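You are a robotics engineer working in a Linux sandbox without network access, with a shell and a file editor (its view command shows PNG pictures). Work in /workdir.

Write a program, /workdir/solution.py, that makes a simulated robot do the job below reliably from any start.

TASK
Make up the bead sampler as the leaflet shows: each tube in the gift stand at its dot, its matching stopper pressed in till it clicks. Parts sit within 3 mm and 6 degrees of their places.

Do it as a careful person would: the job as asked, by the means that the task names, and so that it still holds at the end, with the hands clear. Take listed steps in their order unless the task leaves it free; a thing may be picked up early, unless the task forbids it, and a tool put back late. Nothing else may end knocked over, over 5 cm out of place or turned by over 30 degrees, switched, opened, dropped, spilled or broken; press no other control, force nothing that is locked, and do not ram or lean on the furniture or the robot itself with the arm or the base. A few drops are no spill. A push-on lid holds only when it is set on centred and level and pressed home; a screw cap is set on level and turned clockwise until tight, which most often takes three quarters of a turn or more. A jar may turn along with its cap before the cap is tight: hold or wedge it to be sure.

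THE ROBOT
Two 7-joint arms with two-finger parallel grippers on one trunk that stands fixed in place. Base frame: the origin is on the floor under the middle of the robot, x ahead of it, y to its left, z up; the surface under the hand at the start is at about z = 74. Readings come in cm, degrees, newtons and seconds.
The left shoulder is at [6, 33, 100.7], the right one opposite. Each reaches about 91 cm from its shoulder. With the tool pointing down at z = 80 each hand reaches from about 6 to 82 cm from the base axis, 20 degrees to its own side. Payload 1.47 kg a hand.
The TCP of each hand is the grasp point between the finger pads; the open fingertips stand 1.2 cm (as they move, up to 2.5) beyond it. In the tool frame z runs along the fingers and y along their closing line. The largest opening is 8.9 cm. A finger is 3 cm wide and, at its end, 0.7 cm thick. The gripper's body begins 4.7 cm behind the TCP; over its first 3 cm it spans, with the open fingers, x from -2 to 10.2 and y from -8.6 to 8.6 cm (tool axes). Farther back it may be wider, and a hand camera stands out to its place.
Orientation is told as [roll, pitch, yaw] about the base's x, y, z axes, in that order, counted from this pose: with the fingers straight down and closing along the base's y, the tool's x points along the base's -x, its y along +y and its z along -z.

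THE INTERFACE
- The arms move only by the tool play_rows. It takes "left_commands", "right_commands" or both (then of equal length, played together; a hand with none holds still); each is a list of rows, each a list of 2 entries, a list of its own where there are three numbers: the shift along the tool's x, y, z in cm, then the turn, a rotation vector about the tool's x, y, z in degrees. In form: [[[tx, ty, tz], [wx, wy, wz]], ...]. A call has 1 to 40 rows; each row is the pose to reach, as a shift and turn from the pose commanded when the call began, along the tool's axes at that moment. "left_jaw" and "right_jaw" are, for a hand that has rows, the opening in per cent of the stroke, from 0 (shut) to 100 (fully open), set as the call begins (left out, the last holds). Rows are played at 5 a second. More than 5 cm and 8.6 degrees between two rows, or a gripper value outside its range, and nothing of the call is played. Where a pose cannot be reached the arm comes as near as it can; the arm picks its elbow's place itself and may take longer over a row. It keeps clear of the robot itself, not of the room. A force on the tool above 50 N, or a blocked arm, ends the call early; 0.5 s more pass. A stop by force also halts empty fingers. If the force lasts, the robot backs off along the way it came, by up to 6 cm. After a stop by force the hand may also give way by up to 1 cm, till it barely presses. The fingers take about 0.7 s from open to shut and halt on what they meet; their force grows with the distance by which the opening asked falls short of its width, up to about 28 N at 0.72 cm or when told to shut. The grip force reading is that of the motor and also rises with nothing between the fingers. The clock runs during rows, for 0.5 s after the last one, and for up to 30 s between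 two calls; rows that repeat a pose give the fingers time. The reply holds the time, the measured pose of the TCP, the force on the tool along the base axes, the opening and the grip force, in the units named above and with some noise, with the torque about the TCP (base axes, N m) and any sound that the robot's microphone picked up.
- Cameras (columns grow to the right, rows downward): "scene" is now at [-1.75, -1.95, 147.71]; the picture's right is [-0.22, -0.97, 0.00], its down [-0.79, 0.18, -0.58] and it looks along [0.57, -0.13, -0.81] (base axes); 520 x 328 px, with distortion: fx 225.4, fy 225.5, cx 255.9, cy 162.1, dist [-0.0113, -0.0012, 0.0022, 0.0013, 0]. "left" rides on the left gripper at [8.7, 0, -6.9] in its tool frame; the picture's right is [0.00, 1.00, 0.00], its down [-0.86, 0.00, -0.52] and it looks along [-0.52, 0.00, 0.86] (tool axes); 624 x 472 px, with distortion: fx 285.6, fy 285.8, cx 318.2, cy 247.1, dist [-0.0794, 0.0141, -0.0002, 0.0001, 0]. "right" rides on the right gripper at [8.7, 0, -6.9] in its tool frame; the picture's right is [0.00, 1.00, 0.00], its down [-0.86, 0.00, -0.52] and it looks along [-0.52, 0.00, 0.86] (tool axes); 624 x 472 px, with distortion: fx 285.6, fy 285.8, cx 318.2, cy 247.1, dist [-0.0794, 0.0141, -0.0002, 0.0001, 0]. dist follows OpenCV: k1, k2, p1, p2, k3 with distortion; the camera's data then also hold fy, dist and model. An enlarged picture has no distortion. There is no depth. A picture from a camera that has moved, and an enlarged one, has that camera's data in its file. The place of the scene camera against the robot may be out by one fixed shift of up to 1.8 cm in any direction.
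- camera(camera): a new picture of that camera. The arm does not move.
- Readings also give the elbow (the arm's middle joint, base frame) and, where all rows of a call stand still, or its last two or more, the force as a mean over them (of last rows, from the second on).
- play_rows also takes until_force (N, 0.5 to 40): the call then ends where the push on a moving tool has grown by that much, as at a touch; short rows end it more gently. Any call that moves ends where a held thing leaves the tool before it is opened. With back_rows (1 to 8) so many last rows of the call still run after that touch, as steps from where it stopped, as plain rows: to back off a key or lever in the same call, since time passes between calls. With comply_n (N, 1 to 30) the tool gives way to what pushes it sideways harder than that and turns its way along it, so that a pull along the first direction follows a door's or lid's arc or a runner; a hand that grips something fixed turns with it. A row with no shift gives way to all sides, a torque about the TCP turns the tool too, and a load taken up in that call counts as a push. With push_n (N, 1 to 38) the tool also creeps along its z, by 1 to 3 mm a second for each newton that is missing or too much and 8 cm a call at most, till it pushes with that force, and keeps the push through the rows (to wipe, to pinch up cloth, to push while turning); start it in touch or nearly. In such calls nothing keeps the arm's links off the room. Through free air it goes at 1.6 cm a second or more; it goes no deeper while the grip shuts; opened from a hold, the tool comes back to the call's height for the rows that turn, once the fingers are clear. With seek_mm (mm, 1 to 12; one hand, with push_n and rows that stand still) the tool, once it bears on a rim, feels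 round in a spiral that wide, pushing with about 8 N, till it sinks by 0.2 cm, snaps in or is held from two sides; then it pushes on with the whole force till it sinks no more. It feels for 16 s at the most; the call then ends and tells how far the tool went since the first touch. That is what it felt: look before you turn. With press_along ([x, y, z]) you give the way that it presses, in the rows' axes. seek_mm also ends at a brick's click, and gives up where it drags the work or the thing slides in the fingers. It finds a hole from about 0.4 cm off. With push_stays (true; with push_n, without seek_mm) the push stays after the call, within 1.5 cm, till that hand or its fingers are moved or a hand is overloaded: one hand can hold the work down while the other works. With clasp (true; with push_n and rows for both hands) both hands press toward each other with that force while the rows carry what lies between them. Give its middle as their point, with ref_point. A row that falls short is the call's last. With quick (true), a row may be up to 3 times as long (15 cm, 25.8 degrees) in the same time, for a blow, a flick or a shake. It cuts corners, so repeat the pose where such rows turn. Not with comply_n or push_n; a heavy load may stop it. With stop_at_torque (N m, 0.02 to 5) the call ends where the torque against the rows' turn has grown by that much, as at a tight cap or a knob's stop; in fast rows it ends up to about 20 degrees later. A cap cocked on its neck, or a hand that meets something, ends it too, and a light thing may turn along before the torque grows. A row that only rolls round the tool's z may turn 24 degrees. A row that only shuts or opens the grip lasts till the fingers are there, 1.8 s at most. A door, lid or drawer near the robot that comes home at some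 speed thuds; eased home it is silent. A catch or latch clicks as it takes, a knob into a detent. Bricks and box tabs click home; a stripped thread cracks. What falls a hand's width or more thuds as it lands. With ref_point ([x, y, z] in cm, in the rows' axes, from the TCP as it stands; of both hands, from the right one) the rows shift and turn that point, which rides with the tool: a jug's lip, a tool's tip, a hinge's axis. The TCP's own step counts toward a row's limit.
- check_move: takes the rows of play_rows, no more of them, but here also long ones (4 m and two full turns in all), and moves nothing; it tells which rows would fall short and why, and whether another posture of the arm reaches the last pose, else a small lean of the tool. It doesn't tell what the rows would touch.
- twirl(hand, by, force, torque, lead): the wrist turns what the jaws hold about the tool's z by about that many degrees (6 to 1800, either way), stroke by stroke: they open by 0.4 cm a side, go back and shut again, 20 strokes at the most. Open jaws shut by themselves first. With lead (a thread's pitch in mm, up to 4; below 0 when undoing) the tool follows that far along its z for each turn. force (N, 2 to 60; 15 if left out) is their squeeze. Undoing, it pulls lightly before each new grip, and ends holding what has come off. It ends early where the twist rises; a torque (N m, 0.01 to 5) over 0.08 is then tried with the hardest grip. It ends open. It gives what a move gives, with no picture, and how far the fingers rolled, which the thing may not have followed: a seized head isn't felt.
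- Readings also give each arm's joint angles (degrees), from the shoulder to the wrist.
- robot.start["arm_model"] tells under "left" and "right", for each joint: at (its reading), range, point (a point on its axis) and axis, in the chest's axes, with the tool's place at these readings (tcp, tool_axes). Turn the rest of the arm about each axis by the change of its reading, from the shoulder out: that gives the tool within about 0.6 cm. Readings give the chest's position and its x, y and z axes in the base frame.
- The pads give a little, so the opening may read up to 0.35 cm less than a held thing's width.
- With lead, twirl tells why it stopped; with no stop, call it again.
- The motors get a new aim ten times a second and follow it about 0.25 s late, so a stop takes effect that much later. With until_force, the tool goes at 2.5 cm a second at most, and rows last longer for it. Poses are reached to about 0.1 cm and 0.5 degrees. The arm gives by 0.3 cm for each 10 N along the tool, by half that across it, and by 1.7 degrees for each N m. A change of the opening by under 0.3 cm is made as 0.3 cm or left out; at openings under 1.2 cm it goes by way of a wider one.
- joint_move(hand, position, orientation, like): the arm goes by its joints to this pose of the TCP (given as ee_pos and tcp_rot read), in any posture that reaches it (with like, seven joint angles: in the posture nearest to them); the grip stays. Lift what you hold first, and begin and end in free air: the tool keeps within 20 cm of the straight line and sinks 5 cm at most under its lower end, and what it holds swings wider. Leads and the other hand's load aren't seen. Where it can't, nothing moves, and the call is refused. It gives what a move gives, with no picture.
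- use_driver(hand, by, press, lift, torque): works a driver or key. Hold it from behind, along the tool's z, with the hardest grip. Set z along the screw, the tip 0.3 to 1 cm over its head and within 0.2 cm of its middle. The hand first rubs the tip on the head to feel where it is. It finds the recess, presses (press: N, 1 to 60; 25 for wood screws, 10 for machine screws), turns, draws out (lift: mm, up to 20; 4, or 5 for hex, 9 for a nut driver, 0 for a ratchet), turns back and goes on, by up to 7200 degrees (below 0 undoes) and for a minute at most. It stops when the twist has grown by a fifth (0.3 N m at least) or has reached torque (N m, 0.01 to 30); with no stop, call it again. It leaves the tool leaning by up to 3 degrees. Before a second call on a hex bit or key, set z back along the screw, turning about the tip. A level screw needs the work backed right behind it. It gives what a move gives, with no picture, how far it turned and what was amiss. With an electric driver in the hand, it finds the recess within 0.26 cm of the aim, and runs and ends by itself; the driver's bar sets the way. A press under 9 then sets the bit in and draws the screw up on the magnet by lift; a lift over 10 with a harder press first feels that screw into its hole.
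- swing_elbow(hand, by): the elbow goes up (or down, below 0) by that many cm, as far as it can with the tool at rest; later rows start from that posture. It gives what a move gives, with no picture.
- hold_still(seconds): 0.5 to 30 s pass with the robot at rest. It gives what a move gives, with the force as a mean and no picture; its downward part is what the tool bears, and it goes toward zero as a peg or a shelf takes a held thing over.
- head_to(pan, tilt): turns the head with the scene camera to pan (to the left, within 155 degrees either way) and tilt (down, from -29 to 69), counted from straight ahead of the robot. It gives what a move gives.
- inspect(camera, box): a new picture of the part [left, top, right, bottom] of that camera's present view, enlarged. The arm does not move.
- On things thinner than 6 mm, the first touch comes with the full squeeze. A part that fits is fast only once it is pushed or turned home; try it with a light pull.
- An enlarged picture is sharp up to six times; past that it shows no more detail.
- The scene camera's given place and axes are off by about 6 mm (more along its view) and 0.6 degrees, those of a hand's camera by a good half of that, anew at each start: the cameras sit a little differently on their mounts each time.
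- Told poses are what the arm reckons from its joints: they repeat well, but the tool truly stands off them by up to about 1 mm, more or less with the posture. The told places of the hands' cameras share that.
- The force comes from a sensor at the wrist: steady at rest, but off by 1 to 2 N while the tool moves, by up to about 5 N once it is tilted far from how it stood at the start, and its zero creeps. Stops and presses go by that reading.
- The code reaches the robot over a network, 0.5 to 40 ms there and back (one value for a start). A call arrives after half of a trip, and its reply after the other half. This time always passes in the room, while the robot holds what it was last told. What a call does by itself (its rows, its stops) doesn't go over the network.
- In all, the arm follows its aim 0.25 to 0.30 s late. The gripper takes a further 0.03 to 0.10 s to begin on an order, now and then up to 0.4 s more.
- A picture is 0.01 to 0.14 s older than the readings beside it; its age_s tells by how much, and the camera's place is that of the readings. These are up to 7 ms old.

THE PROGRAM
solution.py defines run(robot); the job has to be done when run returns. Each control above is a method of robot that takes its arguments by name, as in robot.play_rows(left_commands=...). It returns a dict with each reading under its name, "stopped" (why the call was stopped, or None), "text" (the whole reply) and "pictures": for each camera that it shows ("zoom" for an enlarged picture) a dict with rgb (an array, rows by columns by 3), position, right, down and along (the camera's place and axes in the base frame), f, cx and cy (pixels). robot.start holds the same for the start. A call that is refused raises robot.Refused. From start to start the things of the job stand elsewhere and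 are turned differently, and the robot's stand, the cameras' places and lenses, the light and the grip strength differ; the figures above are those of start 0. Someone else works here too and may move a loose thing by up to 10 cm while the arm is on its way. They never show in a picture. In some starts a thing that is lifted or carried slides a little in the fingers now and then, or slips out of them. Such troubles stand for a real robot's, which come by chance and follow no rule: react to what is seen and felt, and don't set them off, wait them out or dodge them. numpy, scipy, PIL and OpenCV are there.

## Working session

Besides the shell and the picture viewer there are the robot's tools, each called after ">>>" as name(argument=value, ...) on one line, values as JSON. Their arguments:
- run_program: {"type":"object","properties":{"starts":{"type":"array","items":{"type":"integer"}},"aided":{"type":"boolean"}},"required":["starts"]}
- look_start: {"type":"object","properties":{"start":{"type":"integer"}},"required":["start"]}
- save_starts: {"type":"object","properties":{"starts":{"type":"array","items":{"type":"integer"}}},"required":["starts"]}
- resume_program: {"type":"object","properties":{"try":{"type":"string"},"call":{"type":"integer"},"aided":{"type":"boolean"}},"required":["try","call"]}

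Start 0 reads:
time: 0.0
left_ee_pos: [38.23, 8.5, 108.44]
left_tcp_rot: [0.0, 0.0, 0.0]
left_wrist_force: [0.0, 0.0, 0.0]
left_ft_torque: [0.0, 0.0, 0.0]
left_finger_gap: 8.89
left_finger_force: 0.2
left_joint angles: [38.0, -14.3, -0.6, 112.6, -0.2, 81.7, -142.6]
left_elbow: [4.29, 34.4, 130.39]
right_ee_pos: [42.19, -19.0, 100.96]
right_tcp_rot: [0.0, 0.0, 0.1]
right_wrist_force: [0.0, 0.0, 0.0]
right_ft_torque: [0.0, 0.0, 0.0]
right_finger_gap: 8.89
right_finger_force: 0.0
right_joint angles: [81.1, -29.0, -50.1, 126.4, -22.7, 74.4, -138.8]
right_elbow: [8.2, -44.71, 127.99]
chest position: [0.0, -0.02, 100.71]
chest axes: [[1.0, 0.0004, 0.0], [-0.0004, 1.0, 0.0], [0.0, 0.0, 1.0]]
head pan, tilt: [-13.0, 54.4]
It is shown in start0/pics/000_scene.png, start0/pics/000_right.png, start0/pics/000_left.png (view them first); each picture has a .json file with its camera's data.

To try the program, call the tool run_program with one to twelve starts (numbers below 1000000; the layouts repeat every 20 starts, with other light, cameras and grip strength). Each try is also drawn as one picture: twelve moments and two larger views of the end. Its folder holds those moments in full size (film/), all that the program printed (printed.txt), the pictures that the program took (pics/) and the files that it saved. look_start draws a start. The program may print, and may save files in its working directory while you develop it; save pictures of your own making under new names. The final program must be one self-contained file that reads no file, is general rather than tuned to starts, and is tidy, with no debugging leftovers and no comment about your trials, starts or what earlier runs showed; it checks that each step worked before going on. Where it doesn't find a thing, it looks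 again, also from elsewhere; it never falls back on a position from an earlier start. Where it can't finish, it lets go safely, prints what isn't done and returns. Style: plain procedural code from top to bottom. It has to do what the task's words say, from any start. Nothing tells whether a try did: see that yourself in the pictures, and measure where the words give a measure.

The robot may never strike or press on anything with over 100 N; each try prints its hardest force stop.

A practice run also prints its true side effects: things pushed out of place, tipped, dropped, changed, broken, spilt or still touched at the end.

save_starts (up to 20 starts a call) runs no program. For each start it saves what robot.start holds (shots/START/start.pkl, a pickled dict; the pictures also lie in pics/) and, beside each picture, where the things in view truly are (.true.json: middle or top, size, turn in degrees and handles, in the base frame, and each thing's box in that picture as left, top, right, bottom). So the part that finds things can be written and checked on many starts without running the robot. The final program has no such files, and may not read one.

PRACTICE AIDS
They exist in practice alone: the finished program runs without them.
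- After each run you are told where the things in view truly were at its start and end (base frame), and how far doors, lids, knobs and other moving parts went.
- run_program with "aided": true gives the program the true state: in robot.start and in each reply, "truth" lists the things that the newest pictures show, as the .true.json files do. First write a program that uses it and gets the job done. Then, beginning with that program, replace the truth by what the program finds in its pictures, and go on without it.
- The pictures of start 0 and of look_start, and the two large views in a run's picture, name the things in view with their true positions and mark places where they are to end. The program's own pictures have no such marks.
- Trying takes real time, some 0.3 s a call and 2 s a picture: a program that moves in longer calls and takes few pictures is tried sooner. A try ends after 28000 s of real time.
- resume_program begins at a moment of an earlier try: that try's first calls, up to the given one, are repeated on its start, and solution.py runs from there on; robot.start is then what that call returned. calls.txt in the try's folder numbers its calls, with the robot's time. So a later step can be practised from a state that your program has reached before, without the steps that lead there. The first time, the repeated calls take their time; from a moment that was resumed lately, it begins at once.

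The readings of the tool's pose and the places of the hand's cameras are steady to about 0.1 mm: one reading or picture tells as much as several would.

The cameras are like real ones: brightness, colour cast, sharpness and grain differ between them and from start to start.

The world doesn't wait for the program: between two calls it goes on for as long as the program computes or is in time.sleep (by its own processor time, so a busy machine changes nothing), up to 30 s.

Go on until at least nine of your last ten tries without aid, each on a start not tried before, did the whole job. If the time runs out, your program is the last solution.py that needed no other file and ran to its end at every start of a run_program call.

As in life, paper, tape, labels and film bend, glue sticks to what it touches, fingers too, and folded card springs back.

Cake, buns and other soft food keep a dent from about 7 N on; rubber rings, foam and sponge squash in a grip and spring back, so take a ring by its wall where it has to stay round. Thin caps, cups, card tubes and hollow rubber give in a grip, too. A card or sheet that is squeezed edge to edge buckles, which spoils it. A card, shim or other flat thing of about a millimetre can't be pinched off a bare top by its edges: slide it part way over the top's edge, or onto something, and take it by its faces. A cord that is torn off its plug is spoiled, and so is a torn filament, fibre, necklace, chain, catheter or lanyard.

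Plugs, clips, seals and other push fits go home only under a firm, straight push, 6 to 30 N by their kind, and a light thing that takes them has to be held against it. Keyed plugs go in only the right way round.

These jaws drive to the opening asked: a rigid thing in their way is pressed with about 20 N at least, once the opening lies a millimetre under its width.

```bash
cd /workdir; ls -laR . | head -50; cat start0/pics/*.json; nproc; free -g; python3 -V
```

```text
.:
total 16
drwxr-xr-x  4 agent agent 4096 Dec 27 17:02 .
drwxr-xr-x 22 root  root  4096 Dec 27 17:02 ..
drwxr-xr-x  2 agent agent 4096 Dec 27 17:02 pics
drwxr-xr-x  3 agent agent 4096 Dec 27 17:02 start0

./pics:
total 8
drwxr-xr-x 2 agent agent 4096 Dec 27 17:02 .
drwxr-xr-x 4 agent agent 4096 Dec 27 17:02 ..

./start0:
total 12
drwxr-xr-x 3 agent agent 4096 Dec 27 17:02 .
drwxr-xr-x 4 agent agent 4096 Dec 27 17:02 ..
drwxr-xr-x 2 agent agent 4096 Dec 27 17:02 pics

./start0/pics:
total 1140
drwxr-xr-x 2 agent agent   4096 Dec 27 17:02 .
drwxr-xr-x 3 agent agent   4096 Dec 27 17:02 ..
-rw-r--r-- 1 agent agent    272 Jan  1  1970 000_left.json
-rw-r--r-- 1 agent agent 434716 Jan  1  1970 000_left.png
-rw-r--r-- 1 agent agent    274 Jan  1  1970 000_right.json
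-rw-r--r-- 1 agent agent 432997 Jan  1  1970 000_right.png
-rw-r--r-- 1 agent agent    272 Jan  1  1970 000_scene.json
-rw-r--r-- 1 agent agent 273371 Jan  1  1970 000_scene.png
{"position": [29.58, 8.53, 115.3], "right": [-0.0009, 1.0, -0.0019], "down": [0.8556, 0.0018, 0.5178], "along": [0.5178, -0.0011, -0.8556], "f": 285.6, "cx": 318.2, "cy": 247.1, "fy": 285.8, "dist": [-0.0794, 0.0141, -0.0002, 0.0001, 0], "model": "radial", "age_s": 0.076}{"position": [33.49, -19.03, 108.03], "right": [-0.0018, 1.0, -0.0022], "down": [0.8553, 0.0027, 0.5181], "along": [0.5181, -0.001, -0.8553], "f": 285.6, "cx": 318.2, "cy": 247.1, "fy": 285.8, "dist": [-0.0794, 0.0141, -0.0002, 0.0001, 0], "model": "radial", "age_s": 0.074}{"position": [-1.75, -1.95, 147.71], "right": [-0.2238, -0.9746, 0.0], "down": [-0.792, 0.1819, -0.5828], "along": [0.568, -0.1304, -0.8126], "f": 225.4, "cx": 255.9, "cy": 162.1, "fy": 225.5, "dist": [-0.0113, -0.0012, 0.0022, 0.0013, 0], "model": "radial", "age_s": 0.1}2
               total        used        free      shared  buff/cache   available
Mem:               3           0           3           0           0           3
Swap:              0           0           0
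Python 3.13.15
```

View /workdir/start0/pics/000_scene.png

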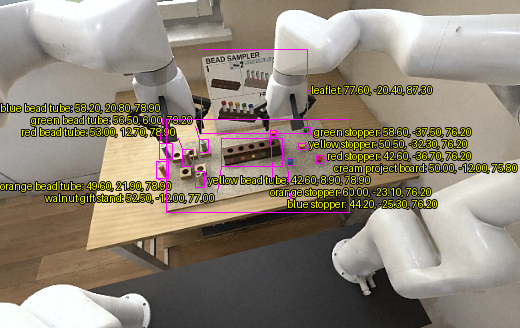

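View /workdir/start0/pics/000_right.png

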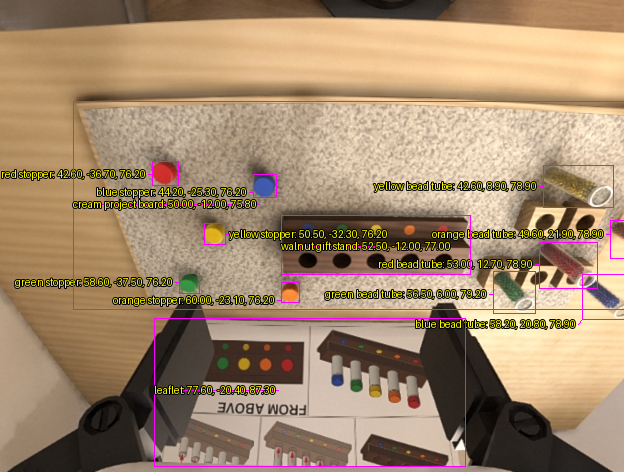

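View /workdir/start0/pics/000_left.png

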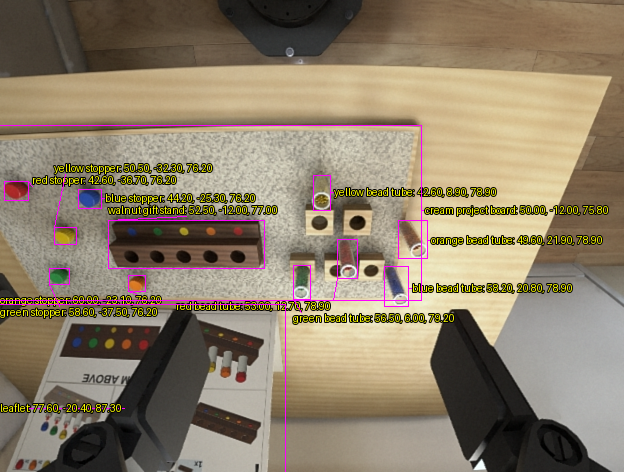

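>>> save_starts(starts=[0,1,2,3,4,5,6,7,8,9])

```text
shots/0: start.pkl, pics/000_scene.true.json, pics/000_right.true.json, pics/000_left.true.json
shots/1: start.pkl, pics/000_scene.true.json, pics/000_right.true.json, pics/000_left.true.json
shots/2: start.pkl, pics/000_scene.true.json, pics/000_right.true.json, pics/000_left.true.json
shots/3: start.pkl, pics/000_scene.true.json, pics/000_right.true.json, pics/000_left.true.json
shots/4: start.pkl, pics/000_scene.true.json, pics/000_right.true.json, pics/000_left.true.json
shots/5: start.pkl, pics/000_scene.true.json, pics/000_right.true.json, pics/000_left.true.json
shots/6: start.pkl, pics/000_scene.true.json, pics/000_right.true.json, pics/000_left.true.json
shots/7: start.pkl, pics/000_scene.true.json, pics/000_right.true.json, pics/000_left.true.json
shots/8: start.pkl, pics/000_scene.true.json, pics/000_right.true.json, pics/000_left.true.json
shots/9: start.pkl, pics/000_scene.true.json, pics/000_right.true.json, pics/000_left.true.json
```

```bash
cd /workdir; ls -R shots/0; cat shots/0/pics/000_left.true.json; echo; python3 -c "
import pickle
s=pickle.load(open('shots/0/start.pkl','rb'))
for k,v in s.items():
    if k=='pictures':
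        for c,p in v.items(): print(c,{a:(b if a!='rgb' else b.shape) for a,b in p.items()})
    else: print(k,':',v)
"
```

```text
shots/0:
pics
start.pkl

shots/0/pics:
000_left.json
000_left.png
000_left.true.json
000_right.json
000_right.png
000_right.true.json
000_scene.json
000_scene.png
000_scene.true.json
{"time_s": 0.0, "things": [{"name": "red bead tube", "centre": [53.0, 12.7, 78.9], "size": [2.2, 2.2, 7.5], "yaw": 47.0, "tilt": 0, "foot_top_z": [75.2, 82.7], "box": [337, 239, 357, 278]}, {"name": "orange bead tube", "centre": [49.6, 21.9, 78.9], "size": [2.2, 2.2, 7.5], "yaw": 4.0, "tilt": 0, "foot_top_z": [75.2, 82.7], "box": [398, 220, 427, 258]}, {"name": "yellow bead tube", "centre": [42.6, 8.9, 78.9], "size": [2.2, 2.2, 7.5], "yaw": -55.0, "tilt": 0, "foot_top_z": [75.2, 82.7], "box": [313, 175, 330, 210]}, {"name": "green bead tube", "centre": [56.5, 6.0, 79.2], "size": [2.2, 2.2, 7.5], "yaw": -90.0, "tilt": 0, "foot_top_z": [75.5, 83.0], "box": [293, 265, 310, 299]}, {"name": "blue bead tube", "centre": [58.2, 20.8, 78.9], "size": [2.2, 2.2, 7.5], "yaw": -30.0, "tilt": 0, "foot_top_z": [75.2, 82.7], "box": [384, 266, 408, 306]}, {"name": "red stopper", "centre": [42.6, -36.7, 76.2], "size": [2.4, 2.4, 2.1], "yaw": -99.0, "tilt": 0, "foot_top_z": [75.2, 77.3], "box": [4, 181, 28, 200]}, {"name": "orange stopper", "centre": [60.0, -23.1, 76.2], "size": [2.4, 2.4, 2.1], "yaw": 119.0, "tilt": 0, "foot_top_z": [75.2, 77.3], "box": [128, 275, 145, 291]}, {"name": "yellow stopper", "centre": [50.5, -32.3, 76.2], "size": [2.4, 2.4, 2.1], "yaw": 127.0, "tilt": 0, "foot_top_z": [75.2, 77.3], "box": [54, 227, 76, 244]}, {"name": "green stopper", "centre": [58.6, -37.5, 76.2], "size": [2.4, 2.4, 2.1], "yaw": -156.0, "tilt": 0, "foot_top_z": [75.2, 77.3], "box": [49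, 268, 69, 284]}, {"name": "blue stopper", "centre": [44.2, -25.3, 76.2], "size": [2.4, 2.4, 2.1], "yaw": -36.0, "tilt": 0, "foot_top_z": [75.2, 77.3], "box": [78, 189, 101, 208]}, {"name": "walnut gift stand", "centre": [52.5, -12.0, 77.0], "size": [23.0, 7.8, 3.6], "yaw": -90.0, "tilt": 0, "foot_top_z": [75.2, 78.8], "box": [108, 220, 264, 268]}, {"name": "cream project board", "centre": [50.0, -12.0, 75.8], "size": [68.0, 30.0, 3.6], "yaw": -90.0, "tilt": 0, "foot_top_z": [74.0, 77.6], "box": [-17, 125, 421, 300]}, {"name": "leaflet", "centre": [77.6, -20.4, 87.3], "size": [42.0, 19.3, 26.5], "yaw": -90.0, "tilt": 0, "foot_top_z": [74.0, 100.5], "box": [-10, 304, 285, 508]}]}
stopped : None
text : time: 0.0
left_ee_pos: [38.23, 8.5, 108.44]
left_tcp_rot: [0.0, 0.0, 0.0]
left_wrist_force: [0.0, 0.0, 0.0]
left_ft_torque: [0.0, 0.0, 0.0]
left_finger_gap: 8.89
left_finger_force: 0.2
left_joint angles: [38.0, -14.3, -0.6, 112.6, -0.2, 81.7, -142.6]
left_elbow: [4.29, 34.4, 130.39]
right_ee_pos: [42.19, -19.0, 100.96]
right_tcp_rot: [0.0, 0.0, 0.1]
right_wrist_force: [0.0, 0.0, 0.0]
right_ft_torque: [0.0, 0.0, 0.0]
right_finger_gap: 8.89
right_finger_force: 0.0
right_joint angles: [81.1, -29.0, -50.1, 126.4, -22.7, 74.4, -138.8]
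right_elbow: [8.2, -44.71, 127.99]
chest position: [0.0, -0.02, 100.71]
chest axes: [[1.0, 0.0004, 0.0], [-0.0004, 1.0, 0.0], [0.0, 0.0, 1.0]]
head pan, tilt: [-13.0, 54.4]
time : 0.0
left_ee_pos : [38.23, 8.5, 108.44]
left_tcp_rot : [0.0, 0.0, 0.0]
left_wrist_force : [0.0, 0.0, 0.0]
left_ft_torque : [0.0, 0.0, 0.0]
left_finger_gap : 8.89
left_finger_force : 0.2
left_joint angles : [38.0, -14.3, -0.6, 112.6, -0.2, 81.7, -142.6]
left_elbow : [4.29, 34.4, 130.39]
right_ee_pos : [42.19, -19.0, 100.96]
right_tcp_rot : [0.0, 0.0, 0.1]
right_wrist_force : [0.0, 0.0, 0.0]
right_ft_torque : [0.0, 0.0, 0.0]
right_finger_gap : 8.89
right_finger_force : 0.0
right_joint angles : [81.1, -29.0, -50.1, 126.4, -22.7, 74.4, -138.8]
right_elbow : [8.2, -44.71, 127.99]
chest position : [0.0, -0.02, 100.71]
chest axes : [[1.0, 0.0004, 0.0], [-0.0004, 1.0, 0.0], [0.0, 0.0, 1.0]]
head pan, tilt : [-13.0, 54.4]
scene {'position': array([ -1.75,  -1.95, 147.71]), 'right': array([-0.2238, -0.9746,  0.    ]), 'down': array([-0.792 ,  0.1819, -0.5828]), 'along': array([ 0.568 , -0.1304, -0.8126]), 'f': 225.4, 'cx': 255.9, 'cy': 162.1, 'fy': 225.5, 'dist': array([-0.0113, -0.0012,  0.0022,  0.0013,  0.    ]), 'model': 'radial', 'age_s': 0.1, 'rgb': (328, 520, 3)}
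right {'position': array([ 33.49, -19.03, 108.03]), 'right': array([-0.0018,  1.    , -0.0022]), 'down': array([0.8553, 0.0027, 0.5181]), 'along': array([ 0.5181, -0.001 , -0.8553]), 'f': 285.6, 'cx': 318.2, 'cy': 247.1, 'fy': 285.8, 'dist': array([-0.0794,  0.0141, -0.0002,  0.0001,  0.    ]), 'model': 'radial', 'age_s': 0.074, 'rgb': (472, 624, 3)}
left {'position': array([ 29.58,   8.53, 115.3 ]), 'right': array([-9.0e-04,  1.0e+00, -1.9e-03]), 'down': array([0.8556, 0.0018, 0.5178]), 'along': array([ 0.5178, -0.0011, -0.8556]), 'f': 285.6, 'cx': 318.2, 'cy': 247.1, 'fy': 285.8, 'dist': array([-0.0794,  0.0141, -0.0002,  0.0001,  0.    ]), 'model': 'radial', 'age_s': 0.076, 'rgb': (472, 624, 3)}
arm_model : {'left': {'at': [37.98, -14.26, -0.63, 112.56, -0.16, 81.7, -142.61], 'range': [[-175.0, 175.0], [-116.0, 118.0], [-175.0, 175.0], [-3.0, 181.0], [-175.0, 175.0], [-95.0, 178.0], [-175.0, 175.0]], 'point': [[6.0, 33.0, 0.0], [6.0, 33.0, 0.0], [0.31, 37.44, 28.4], [4.36, 34.36, 29.69], [32.19, 13.12, 32.41], [32.19, 13.12, 32.41], [38.23, 8.5, 22.71]], 'axis': [[0.0, 0.0, -1.0], [0.6153, 0.7883, 0.0], [0.1942, -0.1516, -0.9692], [0.6068, 0.7948, -0.0027], [-0.7863, 0.6008, 0.1444], [0.6071, 0.7946, 0.0], [0.0001, 0.0, 1.0]], 'slides': [False, False, False, False, False, False, False], 'tcp': [38.23, 8.5, 7.73], 'tool_axes': [[-1.0, -0.0001, 0.0001], [-0.0001, 1.0, 0.0], [-0.0001, 0.0, -1.0]]}, 'right': {'at': [81.06, -29.01, -50.08, 126.4, -22.75, 74.43, -138.83], 'range': [[-175.0, 175.0], [-116.0, 118.0], [-175.0, 175.0], [-3.0, 181.0], [-175.0, 175.0], [-95.0, 178.0], [-175.0, 175.0]], 'point': [[6.0, -33.0, 0.0], [6.0, -33.0, 0.0], [3.79, -47.04, 25.62], [8.23, -44.75, 27.26], [36.46, -24.0, 24.95], [36.46, -24.0, 24.95], [42.18, -19.0, 15.25]], 'axis': [[0.0, 0.0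, 1.0], [-0.9879, 0.1553, 0.0], [-0.0753, -0.4791, 0.8745], [-0.5298, 0.7622, 0.3719], [0.7247, 0.6347, -0.2684], [-0.6589, 0.7522, -0.0006], [0.0004, -0.0004, -1.0]], 'slides': [False, False, False, False, False, False, False], 'tcp': [42.19, -19.0, 0.27], 'tool_axes': [[-1.0, -0.0009, -0.0004], [-0.0009, 1.0, -0.0004], [0.0004, -0.0004, -1.0]]}}
```

>>> look_start(start=1)

```text
time: 0.0
left_ee_pos: [41.59, 20.25, 107.08]
left_tcp_rot: [0.0, 0.0, 0.0]
left_wrist_force: [0.0, 0.0, 0.0]
left_ft_torque: [0.0, 0.0, 0.0]
left_finger_gap: 8.87
left_finger_force: 0.1
left_joint angles: [37.9, -20.3, -15.0, 119.5, -5.2, 80.3, -155.3]
left_elbow: [2.51, 37.4, 129.9]
right_ee_pos: [43.4, -16.12, 106.52]
right_tcp_rot: [0.0, -0.1, 0.0]
right_wrist_force: [0.0, 0.0, 0.0]
right_ft_torque: [0.0, 0.0, 0.0]
right_finger_gap: 8.87
right_finger_force: 0.0
right_joint angles: [85.2, -23.2, -50.2, 114.3, -17.9, 81.5, -139.8]
right_elbow: [9.31, -41.79, 129.0]
chest position: [-0.0, -0.01, 100.69]
chest axes: [[1.0, 0.0004, 0.0], [-0.0004, 1.0, 0.0], [0.0, 0.0, 1.0]]
head pan, tilt: [5.6, 53.1]
pictures: runs/002_start1/pics/000_scene.png, runs/002_start1/pics/000_right.png, runs/002_start1/pics/000_left.png
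```

```bash
cd /workdir; mkdir -p tmp; python3 -c "
from PIL import Image
for s in range(0,10,2):
    W=Image.new('RGB',(624*2+520,472*2))
    for j in range(2):
        for i,c in enumerate(['right','left','scene']):
            W.paste(Image.open(f'shots/{s+j}/pics/000_{c}.png'),(624*i,472*j))
    W.save(f'tmp/m{s}.png')
"
```

```text
(no output)
```

View /workdir/tmp/m0.png

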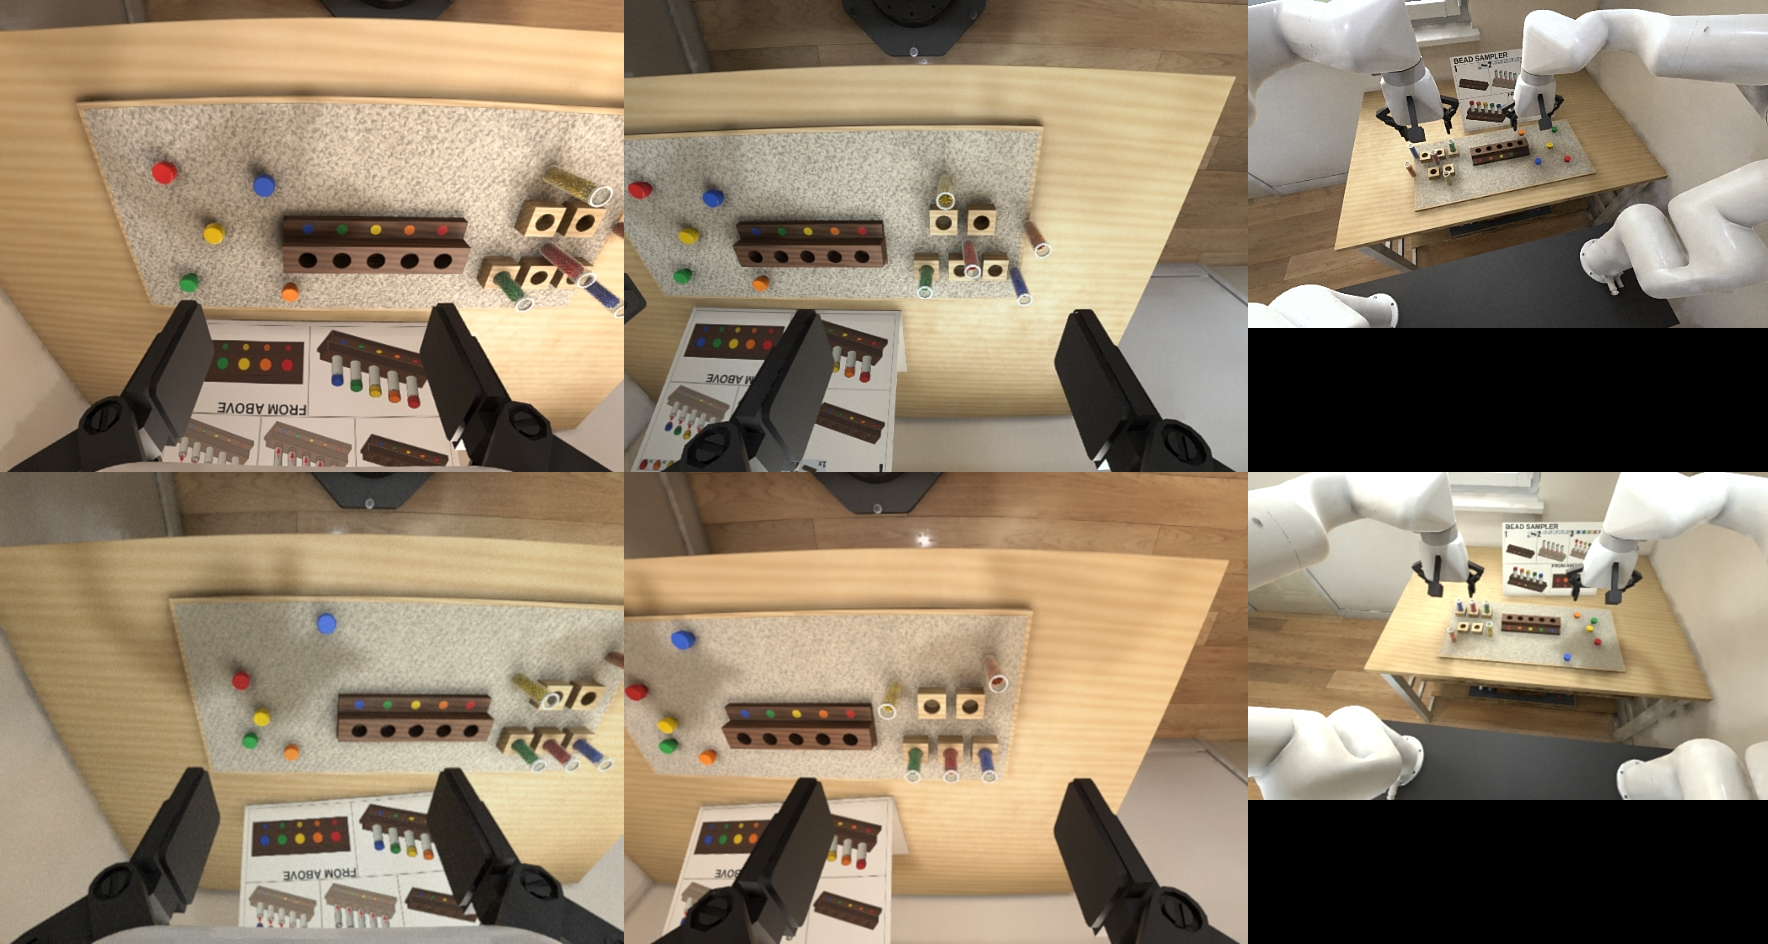

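View /workdir/tmp/m2.png

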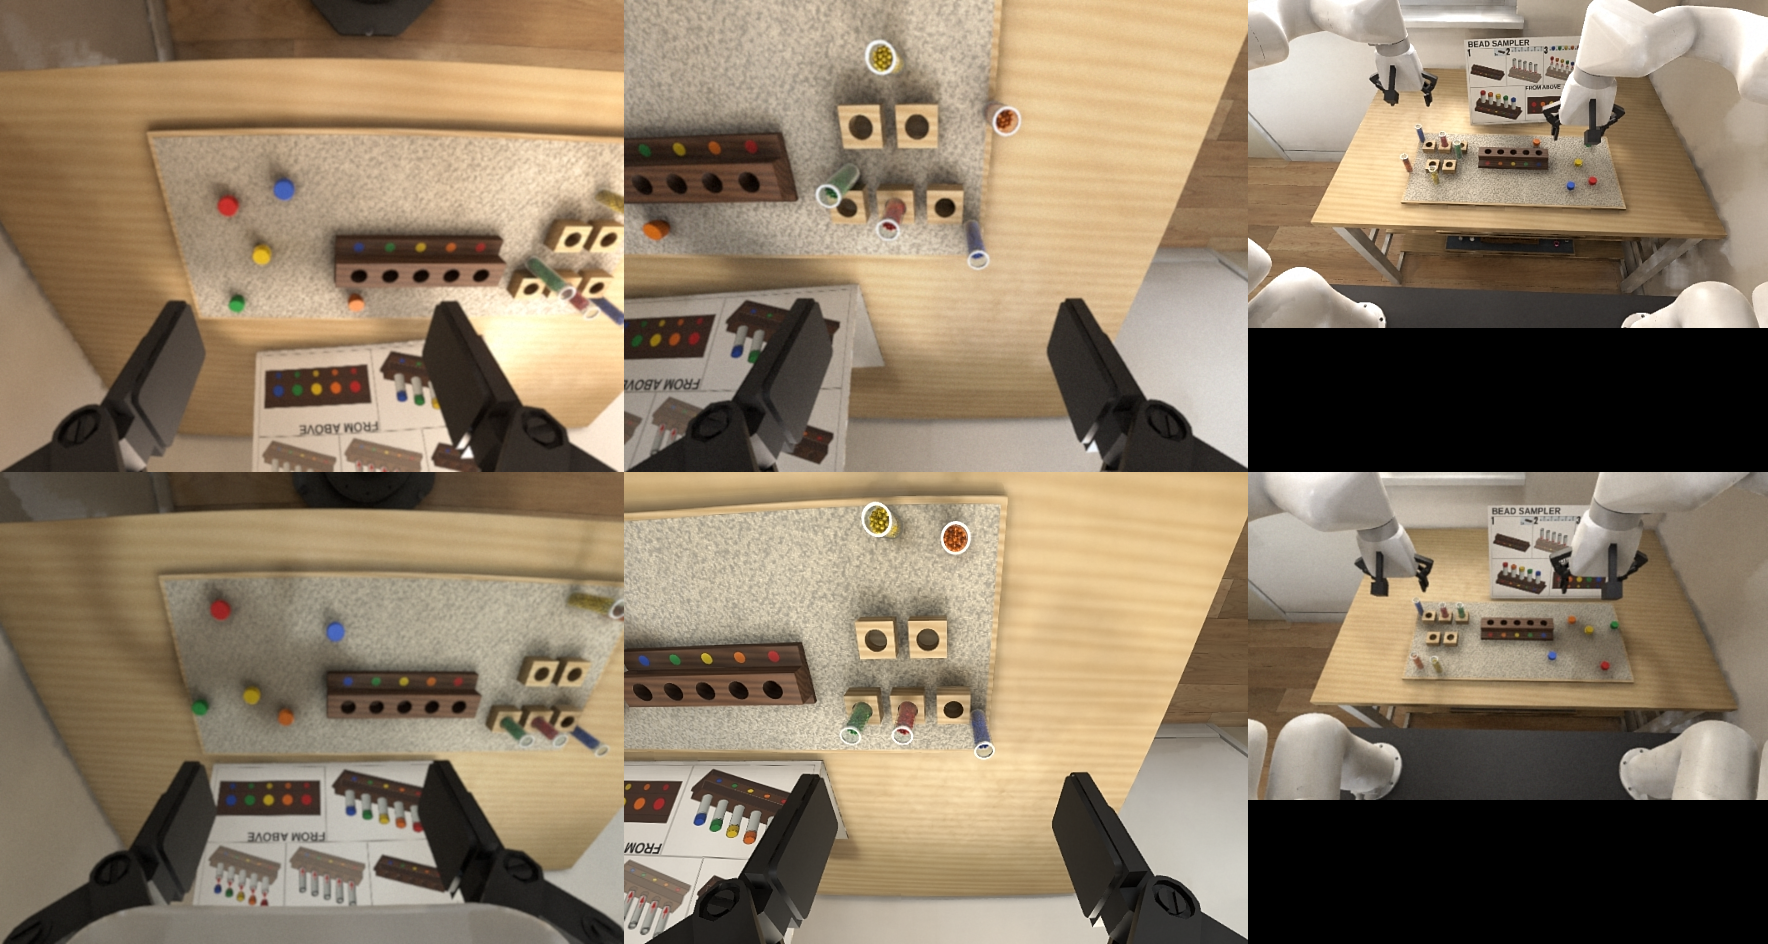

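```bash
cd /workdir; cat > tmp/tr.py <<'E'
import json,glob,sys,pickle
def truth(s):
    d={}
    for f in sorted(glob.glob(f'/workdir/shots/{s}/pics/*.true.json')):
        for t in json.load(open(f))['things']: d[t['name']]=t
    return d
if __name__=='__main__':
  for s in sys.argv[1:]:
    d=truth(s); st=pickle.load(open(f'/workdir/shots/{s}/start.pkl','rb'))
    print('---',s, st['left_ee_pos'],st['right_ee_pos'])
    for n in ['cream project board','walnut gift stand','leaflet']:
        if n in d: print(' ',n,d[n]['centre'],d[n]['yaw'],d[n]['foot_top_z'],d[n]['size'])
    print('  tubes',' '.join(f"{n[:3]}{t['centre']}" for n,t in d.items() if 'tube' in n))
    print('  stop ',' '.join(f"{n[:3]}{t['centre']}{'' if t['tilt']==0 else t['tilt']}" for n,t in d.items() if 'stopper' in n))
    print('  other',[n for n in d if 'tube' not in n and 'stopper' not in n and n not in ['cream project board','walnut gift stand','leaflet']])
E
python3 tmp/tr.py 0 1 2 3 4 5 6 7 8 9
```

```text
--- 0 [38.23, 8.5, 108.44] [42.19, -19.0, 100.96]
  cream project board [50.0, -12.0, 75.8] -90.0 [74.0, 77.6] [68.0, 30.0, 3.6]
  walnut gift stand [52.5, -12.0, 77.0] -90.0 [75.2, 78.8] [23.0, 7.8, 3.6]
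  leaflet [77.6, -20.4, 87.3] -90.0 [74.0, 100.5] [42.0, 19.3, 26.5]
  tubes red[53.0, 12.7, 78.9] ora[49.6, 21.9, 78.9] yel[42.6, 8.9, 78.9] gre[56.5, 6.0, 79.2] blu[58.2, 20.8, 78.9]
  stop  red[42.6, -36.7, 76.2] ora[60.0, -23.1, 76.2] yel[50.5, -32.3, 76.2] gre[58.6, -37.5, 76.2] blu[44.2, -25.3, 76.2]
  other []
--- 1 [41.59, 20.25, 107.08] [43.4, -16.12, 106.52]
  cream project board [55.0, -2.0, 75.8] -90.0 [74.0, 77.6] [68.0, 30.0, 3.6]
  walnut gift stand [57.5, -2.0, 77.0] -90.0 [75.2, 78.8] [23.0, 7.8, 3.6]
  tubes red[61.5, 21.5, 79.2] ora[47.1, 26.8, 78.9] yel[50.9, 13.3, 78.9] gre[61.5, 16.0, 79.2] blu[61.5, 27.0, 79.2]
  stop  red[51.0, -27.3, 76.2] ora[63.7, -20.8, 76.2] yel[57.0, -25.0, 76.2] gre[61.4, -27.3, 76.2] blu[43.1, -15.4, 76.2]
  other []
--- 2 [57.21, 26.54, 100.32] [43.4, -16.02, 102.76]
  cream project board [55.0, -2.0, 75.8] -90.0 [74.0, 77.6] [68.0, 30.0, 3.6]
  walnut gift stand [57.5, -2.0, 77.0] -90.0 [75.2, 78.8] [23.0, 7.8, 3.6]
  tubes red[61.5, 21.5, 79.2] ora[51.8, 31.8, 78.9] yel[47.4, 22.1, 78.9] gre[58.2, 16.3, 78.9] blu[65.1, 30.4, 78.9]
  stop  red[48.8, -27.0, 76.2] ora[64.7, -10.1, 76.2] yel[56.0, -23.5, 76.2] gre[65.0, -28.3, 76.2] blu[46.7, -19.9, 76.2]
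  other []
--- 3 [42.98, 25.81, 100.81] [36.21, -15.08, 108.21]
  cream project board [45.0, -2.0, 75.8] -90.0 [74.0, 77.6] [68.0, 30.0, 3.6]
  walnut gift stand [47.5, -2.0, 77.0] -90.0 [75.2, 78.8] [23.0, 7.8, 3.6]
  leaflet [71.8, -13.5, 87.3] -89.0 [74.0, 100.5] [42.0, 19.3, 26.5]
  tubes red[51.5, 21.5, 79.2] ora[33.8, 26.8, 78.9] yel[32.5, 21.0, 78.9] gre[51.5, 16.0, 79.2] blu[53.8, 30.3, 78.9]
  stop  red[34.4, -27.7, 76.2] ora[51.0, -20.0, 76.2] yel[47.0, -25.0, 76.2] gre[49.1, -33.5, 76.2] blu[37.4, -12.5, 76.2]
  other []
--- 4 [44.61, 12.38, 104.63] [40.23, -22.88, 110.37]
  cream project board [55.0, -7.0, 75.8] -90.0 [74.0, 77.6] [68.0, 30.0, 3.6]
  walnut gift stand [57.5, -7.0, 77.0] -90.0 [75.2, 78.8] [23.0, 7.8, 3.6]
  tubes red[61.5, 16.5, 79.2] ora[47.4, 17.5, 78.9] yel[45.0, 12.7, 78.9] gre[58.9, 8.1, 78.9] blu[64.3, 26.5, 78.9]
  stop  red[46.9, -35.2, 76.2] ora[60.7, -26.3, 76.2] yel[57.0, -30.0, 76.2] gre[59.3, -39.2, 76.2] blu[47.9, -22.9, 76.2]
  other []
--- 5 [36.3, 14.75, 109.28] [41.56, -20.31, 104.65]
  cream project board [45.0, -7.0, 75.8] -90.0 [74.0, 77.6] [68.0, 30.0, 3.6]
  walnut gift stand [47.5, -7.0, 77.0] -90.0 [75.2, 78.8] [23.0, 7.8, 3.6]
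  leaflet [74.5, -14.5, 87.3] -82.0 [74.0, 100.5] [42.0, 19.3, 26.5]
  tubes red[51.5, 16.5, 79.2] ora[35.2, 21.6, 78.9] yel[37.9, 8.6, 78.9] gre[51.5, 11.0, 79.2] blu[51.5, 22.0, 79.2]
  stop  red[34.6, -36.1, 76.2] ora[48.3, -24.2, 76.2] yel[46.0, -29.8, 76.2] gre[54.2, -31.8, 76.2] blu[44.1, -25.4, 76.2]
  other []
--- 6 [42.79, 17.79, 102.8] [42.91, -17.42, 105.22]
  cream project board [65.0, -7.0, 75.8] -90.0 [74.0, 77.6] [68.0, 30.0, 3.6]
  walnut gift stand [67.5, -7.0, 77.0] -90.0 [75.2, 78.8] [23.0, 7.8, 3.6]
  tubes red[71.5, 16.5, 79.2] ora[52.2, 15.9, 78.9] yel[56.4, 9.3, 78.9] gre[67.8, 9.6, 78.9] blu[71.5, 22.0, 79.2]
  stop  red[54.3, -33.9, 76.2] ora[67.8, -21.8, 76.2] yel[67.0, -30.0, 76.2] gre[69.5, -42.7, 75.0] blu[59.4, -17.8, 76.2]
  other []
--- 7 [37.61, 10.99, 107.77] [41.37, -27.39, 110.69]
  tubes red[71.5, 11.5, 79.2] ora[58.2, 18.8, 78.9] yel[60.1, 5.1, 78.9] gre[74.7, 7.7, 78.9] blu[69.8, 23.3, 77.7]
  stop  red[56.4, -37.3, 76.2] ora[73.4, -30.0, 76.2] yel[66.5, -32.3, 76.2] gre[74.5, -43.9, 76.2] blu[58.8, -27.0, 76.2]
  other []
--- 8 [41.19, 21.09, 109.51] [38.03, -9.39, 107.25]
  cream project board [55.0, 3.0, 75.8] -90.0 [74.0, 77.6] [68.0, 30.0, 3.6]
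  walnut gift stand [57.5, 3.0, 77.0] -90.0 [75.2, 78.8] [23.0, 7.8, 3.6]
  tubes red[61.5, 26.5, 79.2] ora[53.0, 29.2, 79.2] yel[45.5, 25.1, 78.9] gre[61.5, 21.0, 79.2] blu[61.5, 32.0, 79.2]
  stop  red[49.3, -29.3, 76.2] ora[55.4, -13.6, 76.2] yel[57.0, -20.0, 76.2] gre[59.9, -34.4, 75.0] blu[48.6, -16.1, 76.2]
  other []
--- 9 [40.84, 21.64, 104.63] [36.17, -14.99, 108.74]
  cream project board [45.0, -2.0, 75.8] -90.0 [74.0, 77.6] [68.0, 30.0, 3.6]
  walnut gift stand [47.5, -2.0, 77.0] -90.0 [75.2, 78.8] [23.0, 7.8, 3.6]
  tubes red[51.5, 21.5, 79.2] ora[39.4, 29.9, 78.9] yel[37.5, 19.3, 78.9] gre[51.5, 16.0, 79.2] blu[51.6, 37.2, 75.1]
  stop  red[45.0, -30.1, 76.2] ora[48.8, -19.6, 76.2] yel[47.0, -25.0, 76.2] gre[51.0, -26.9, 76.2] blu[42.4, -23.3, 76.2]
  other []
```

View /workdir/tmp/m4.png

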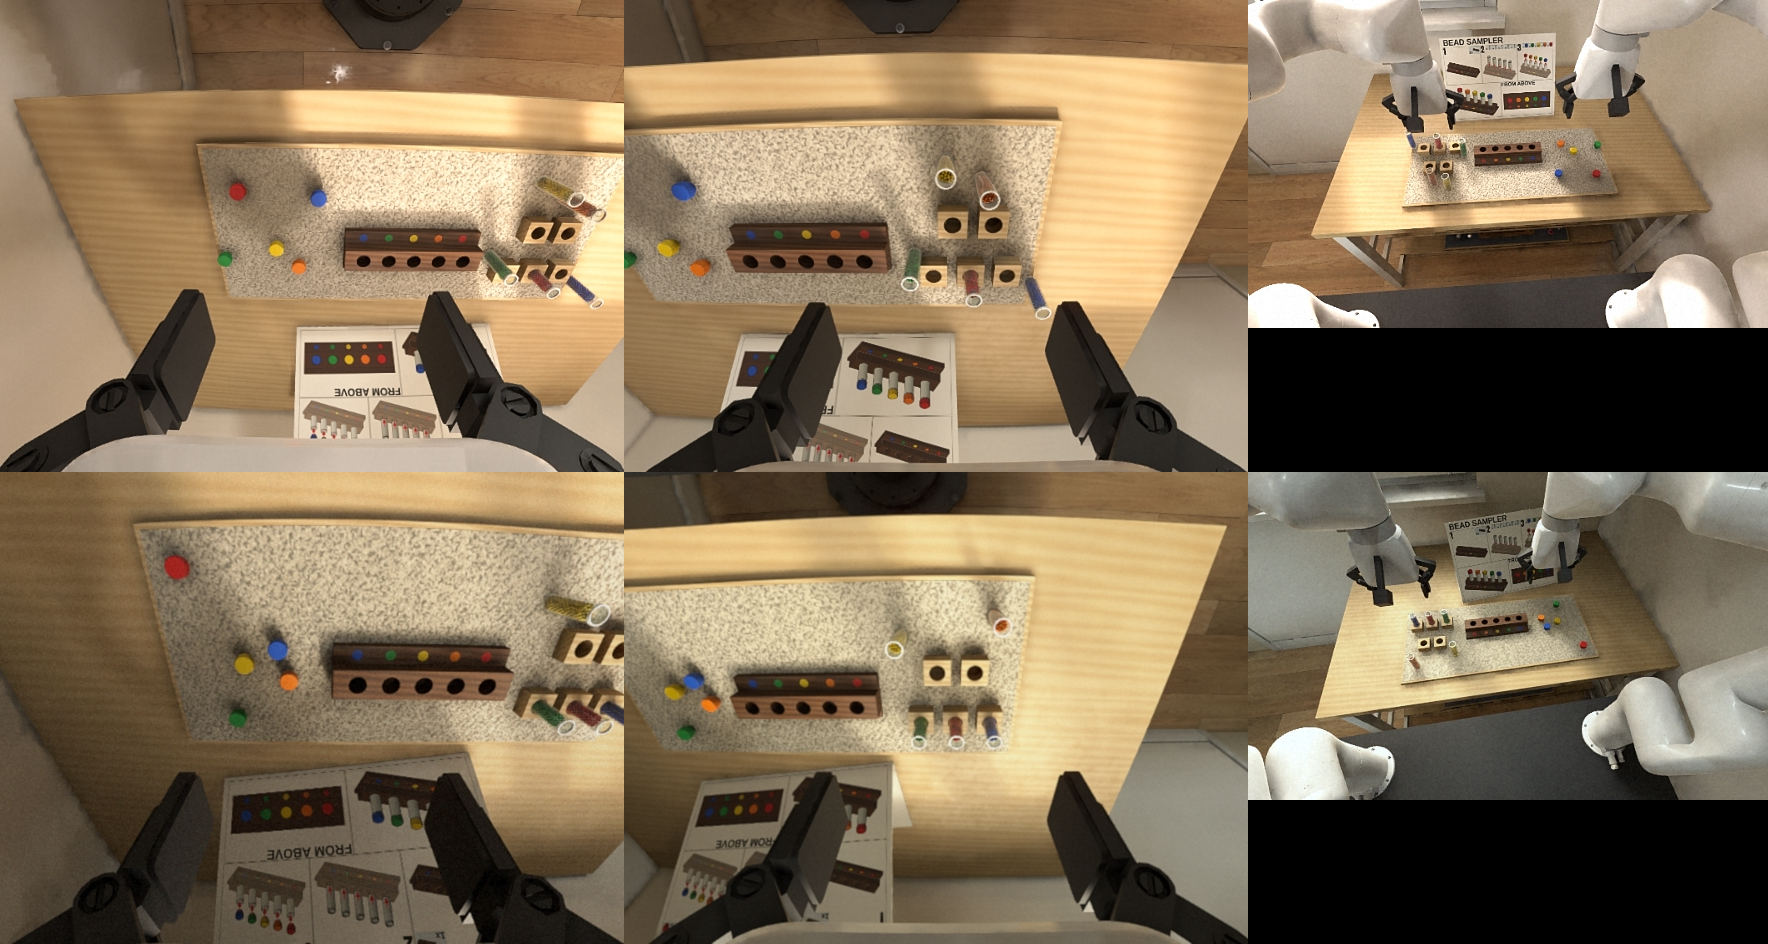

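View /workdir/runs/002_start1/pics/000_left.png

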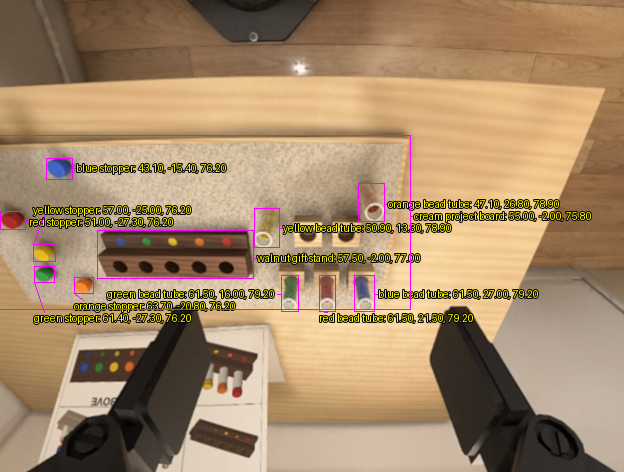

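>>> save_starts(starts=[10,11,12,13,14,15,16,17,18,19])

```text
shots/10: start.pkl, pics/000_scene.true.json, pics/000_right.true.json, pics/000_left.true.json
shots/11: start.pkl, pics/000_scene.true.json, pics/000_right.true.json, pics/000_left.true.json
shots/12: start.pkl, pics/000_scene.true.json, pics/000_right.true.json, pics/000_left.true.json
shots/13: start.pkl, pics/000_scene.true.json, pics/000_right.true.json, pics/000_left.true.json
shots/14: start.pkl, pics/000_scene.true.json, pics/000_right.true.json, pics/000_left.true.json
shots/15: start.pkl, pics/000_scene.true.json, pics/000_right.true.json, pics/000_left.true.json
shots/16: start.pkl, pics/000_scene.true.json, pics/000_right.true.json, pics/000_left.true.json
shots/17: start.pkl, pics/000_scene.true.json, pics/000_right.true.json, pics/000_left.true.json
shots/18: start.pkl, pics/000_scene.true.json, pics/000_right.true.json, pics/000_left.true.json
shots/19: start.pkl, pics/000_scene.true.json, pics/000_right.true.json, pics/000_left.true.json
```

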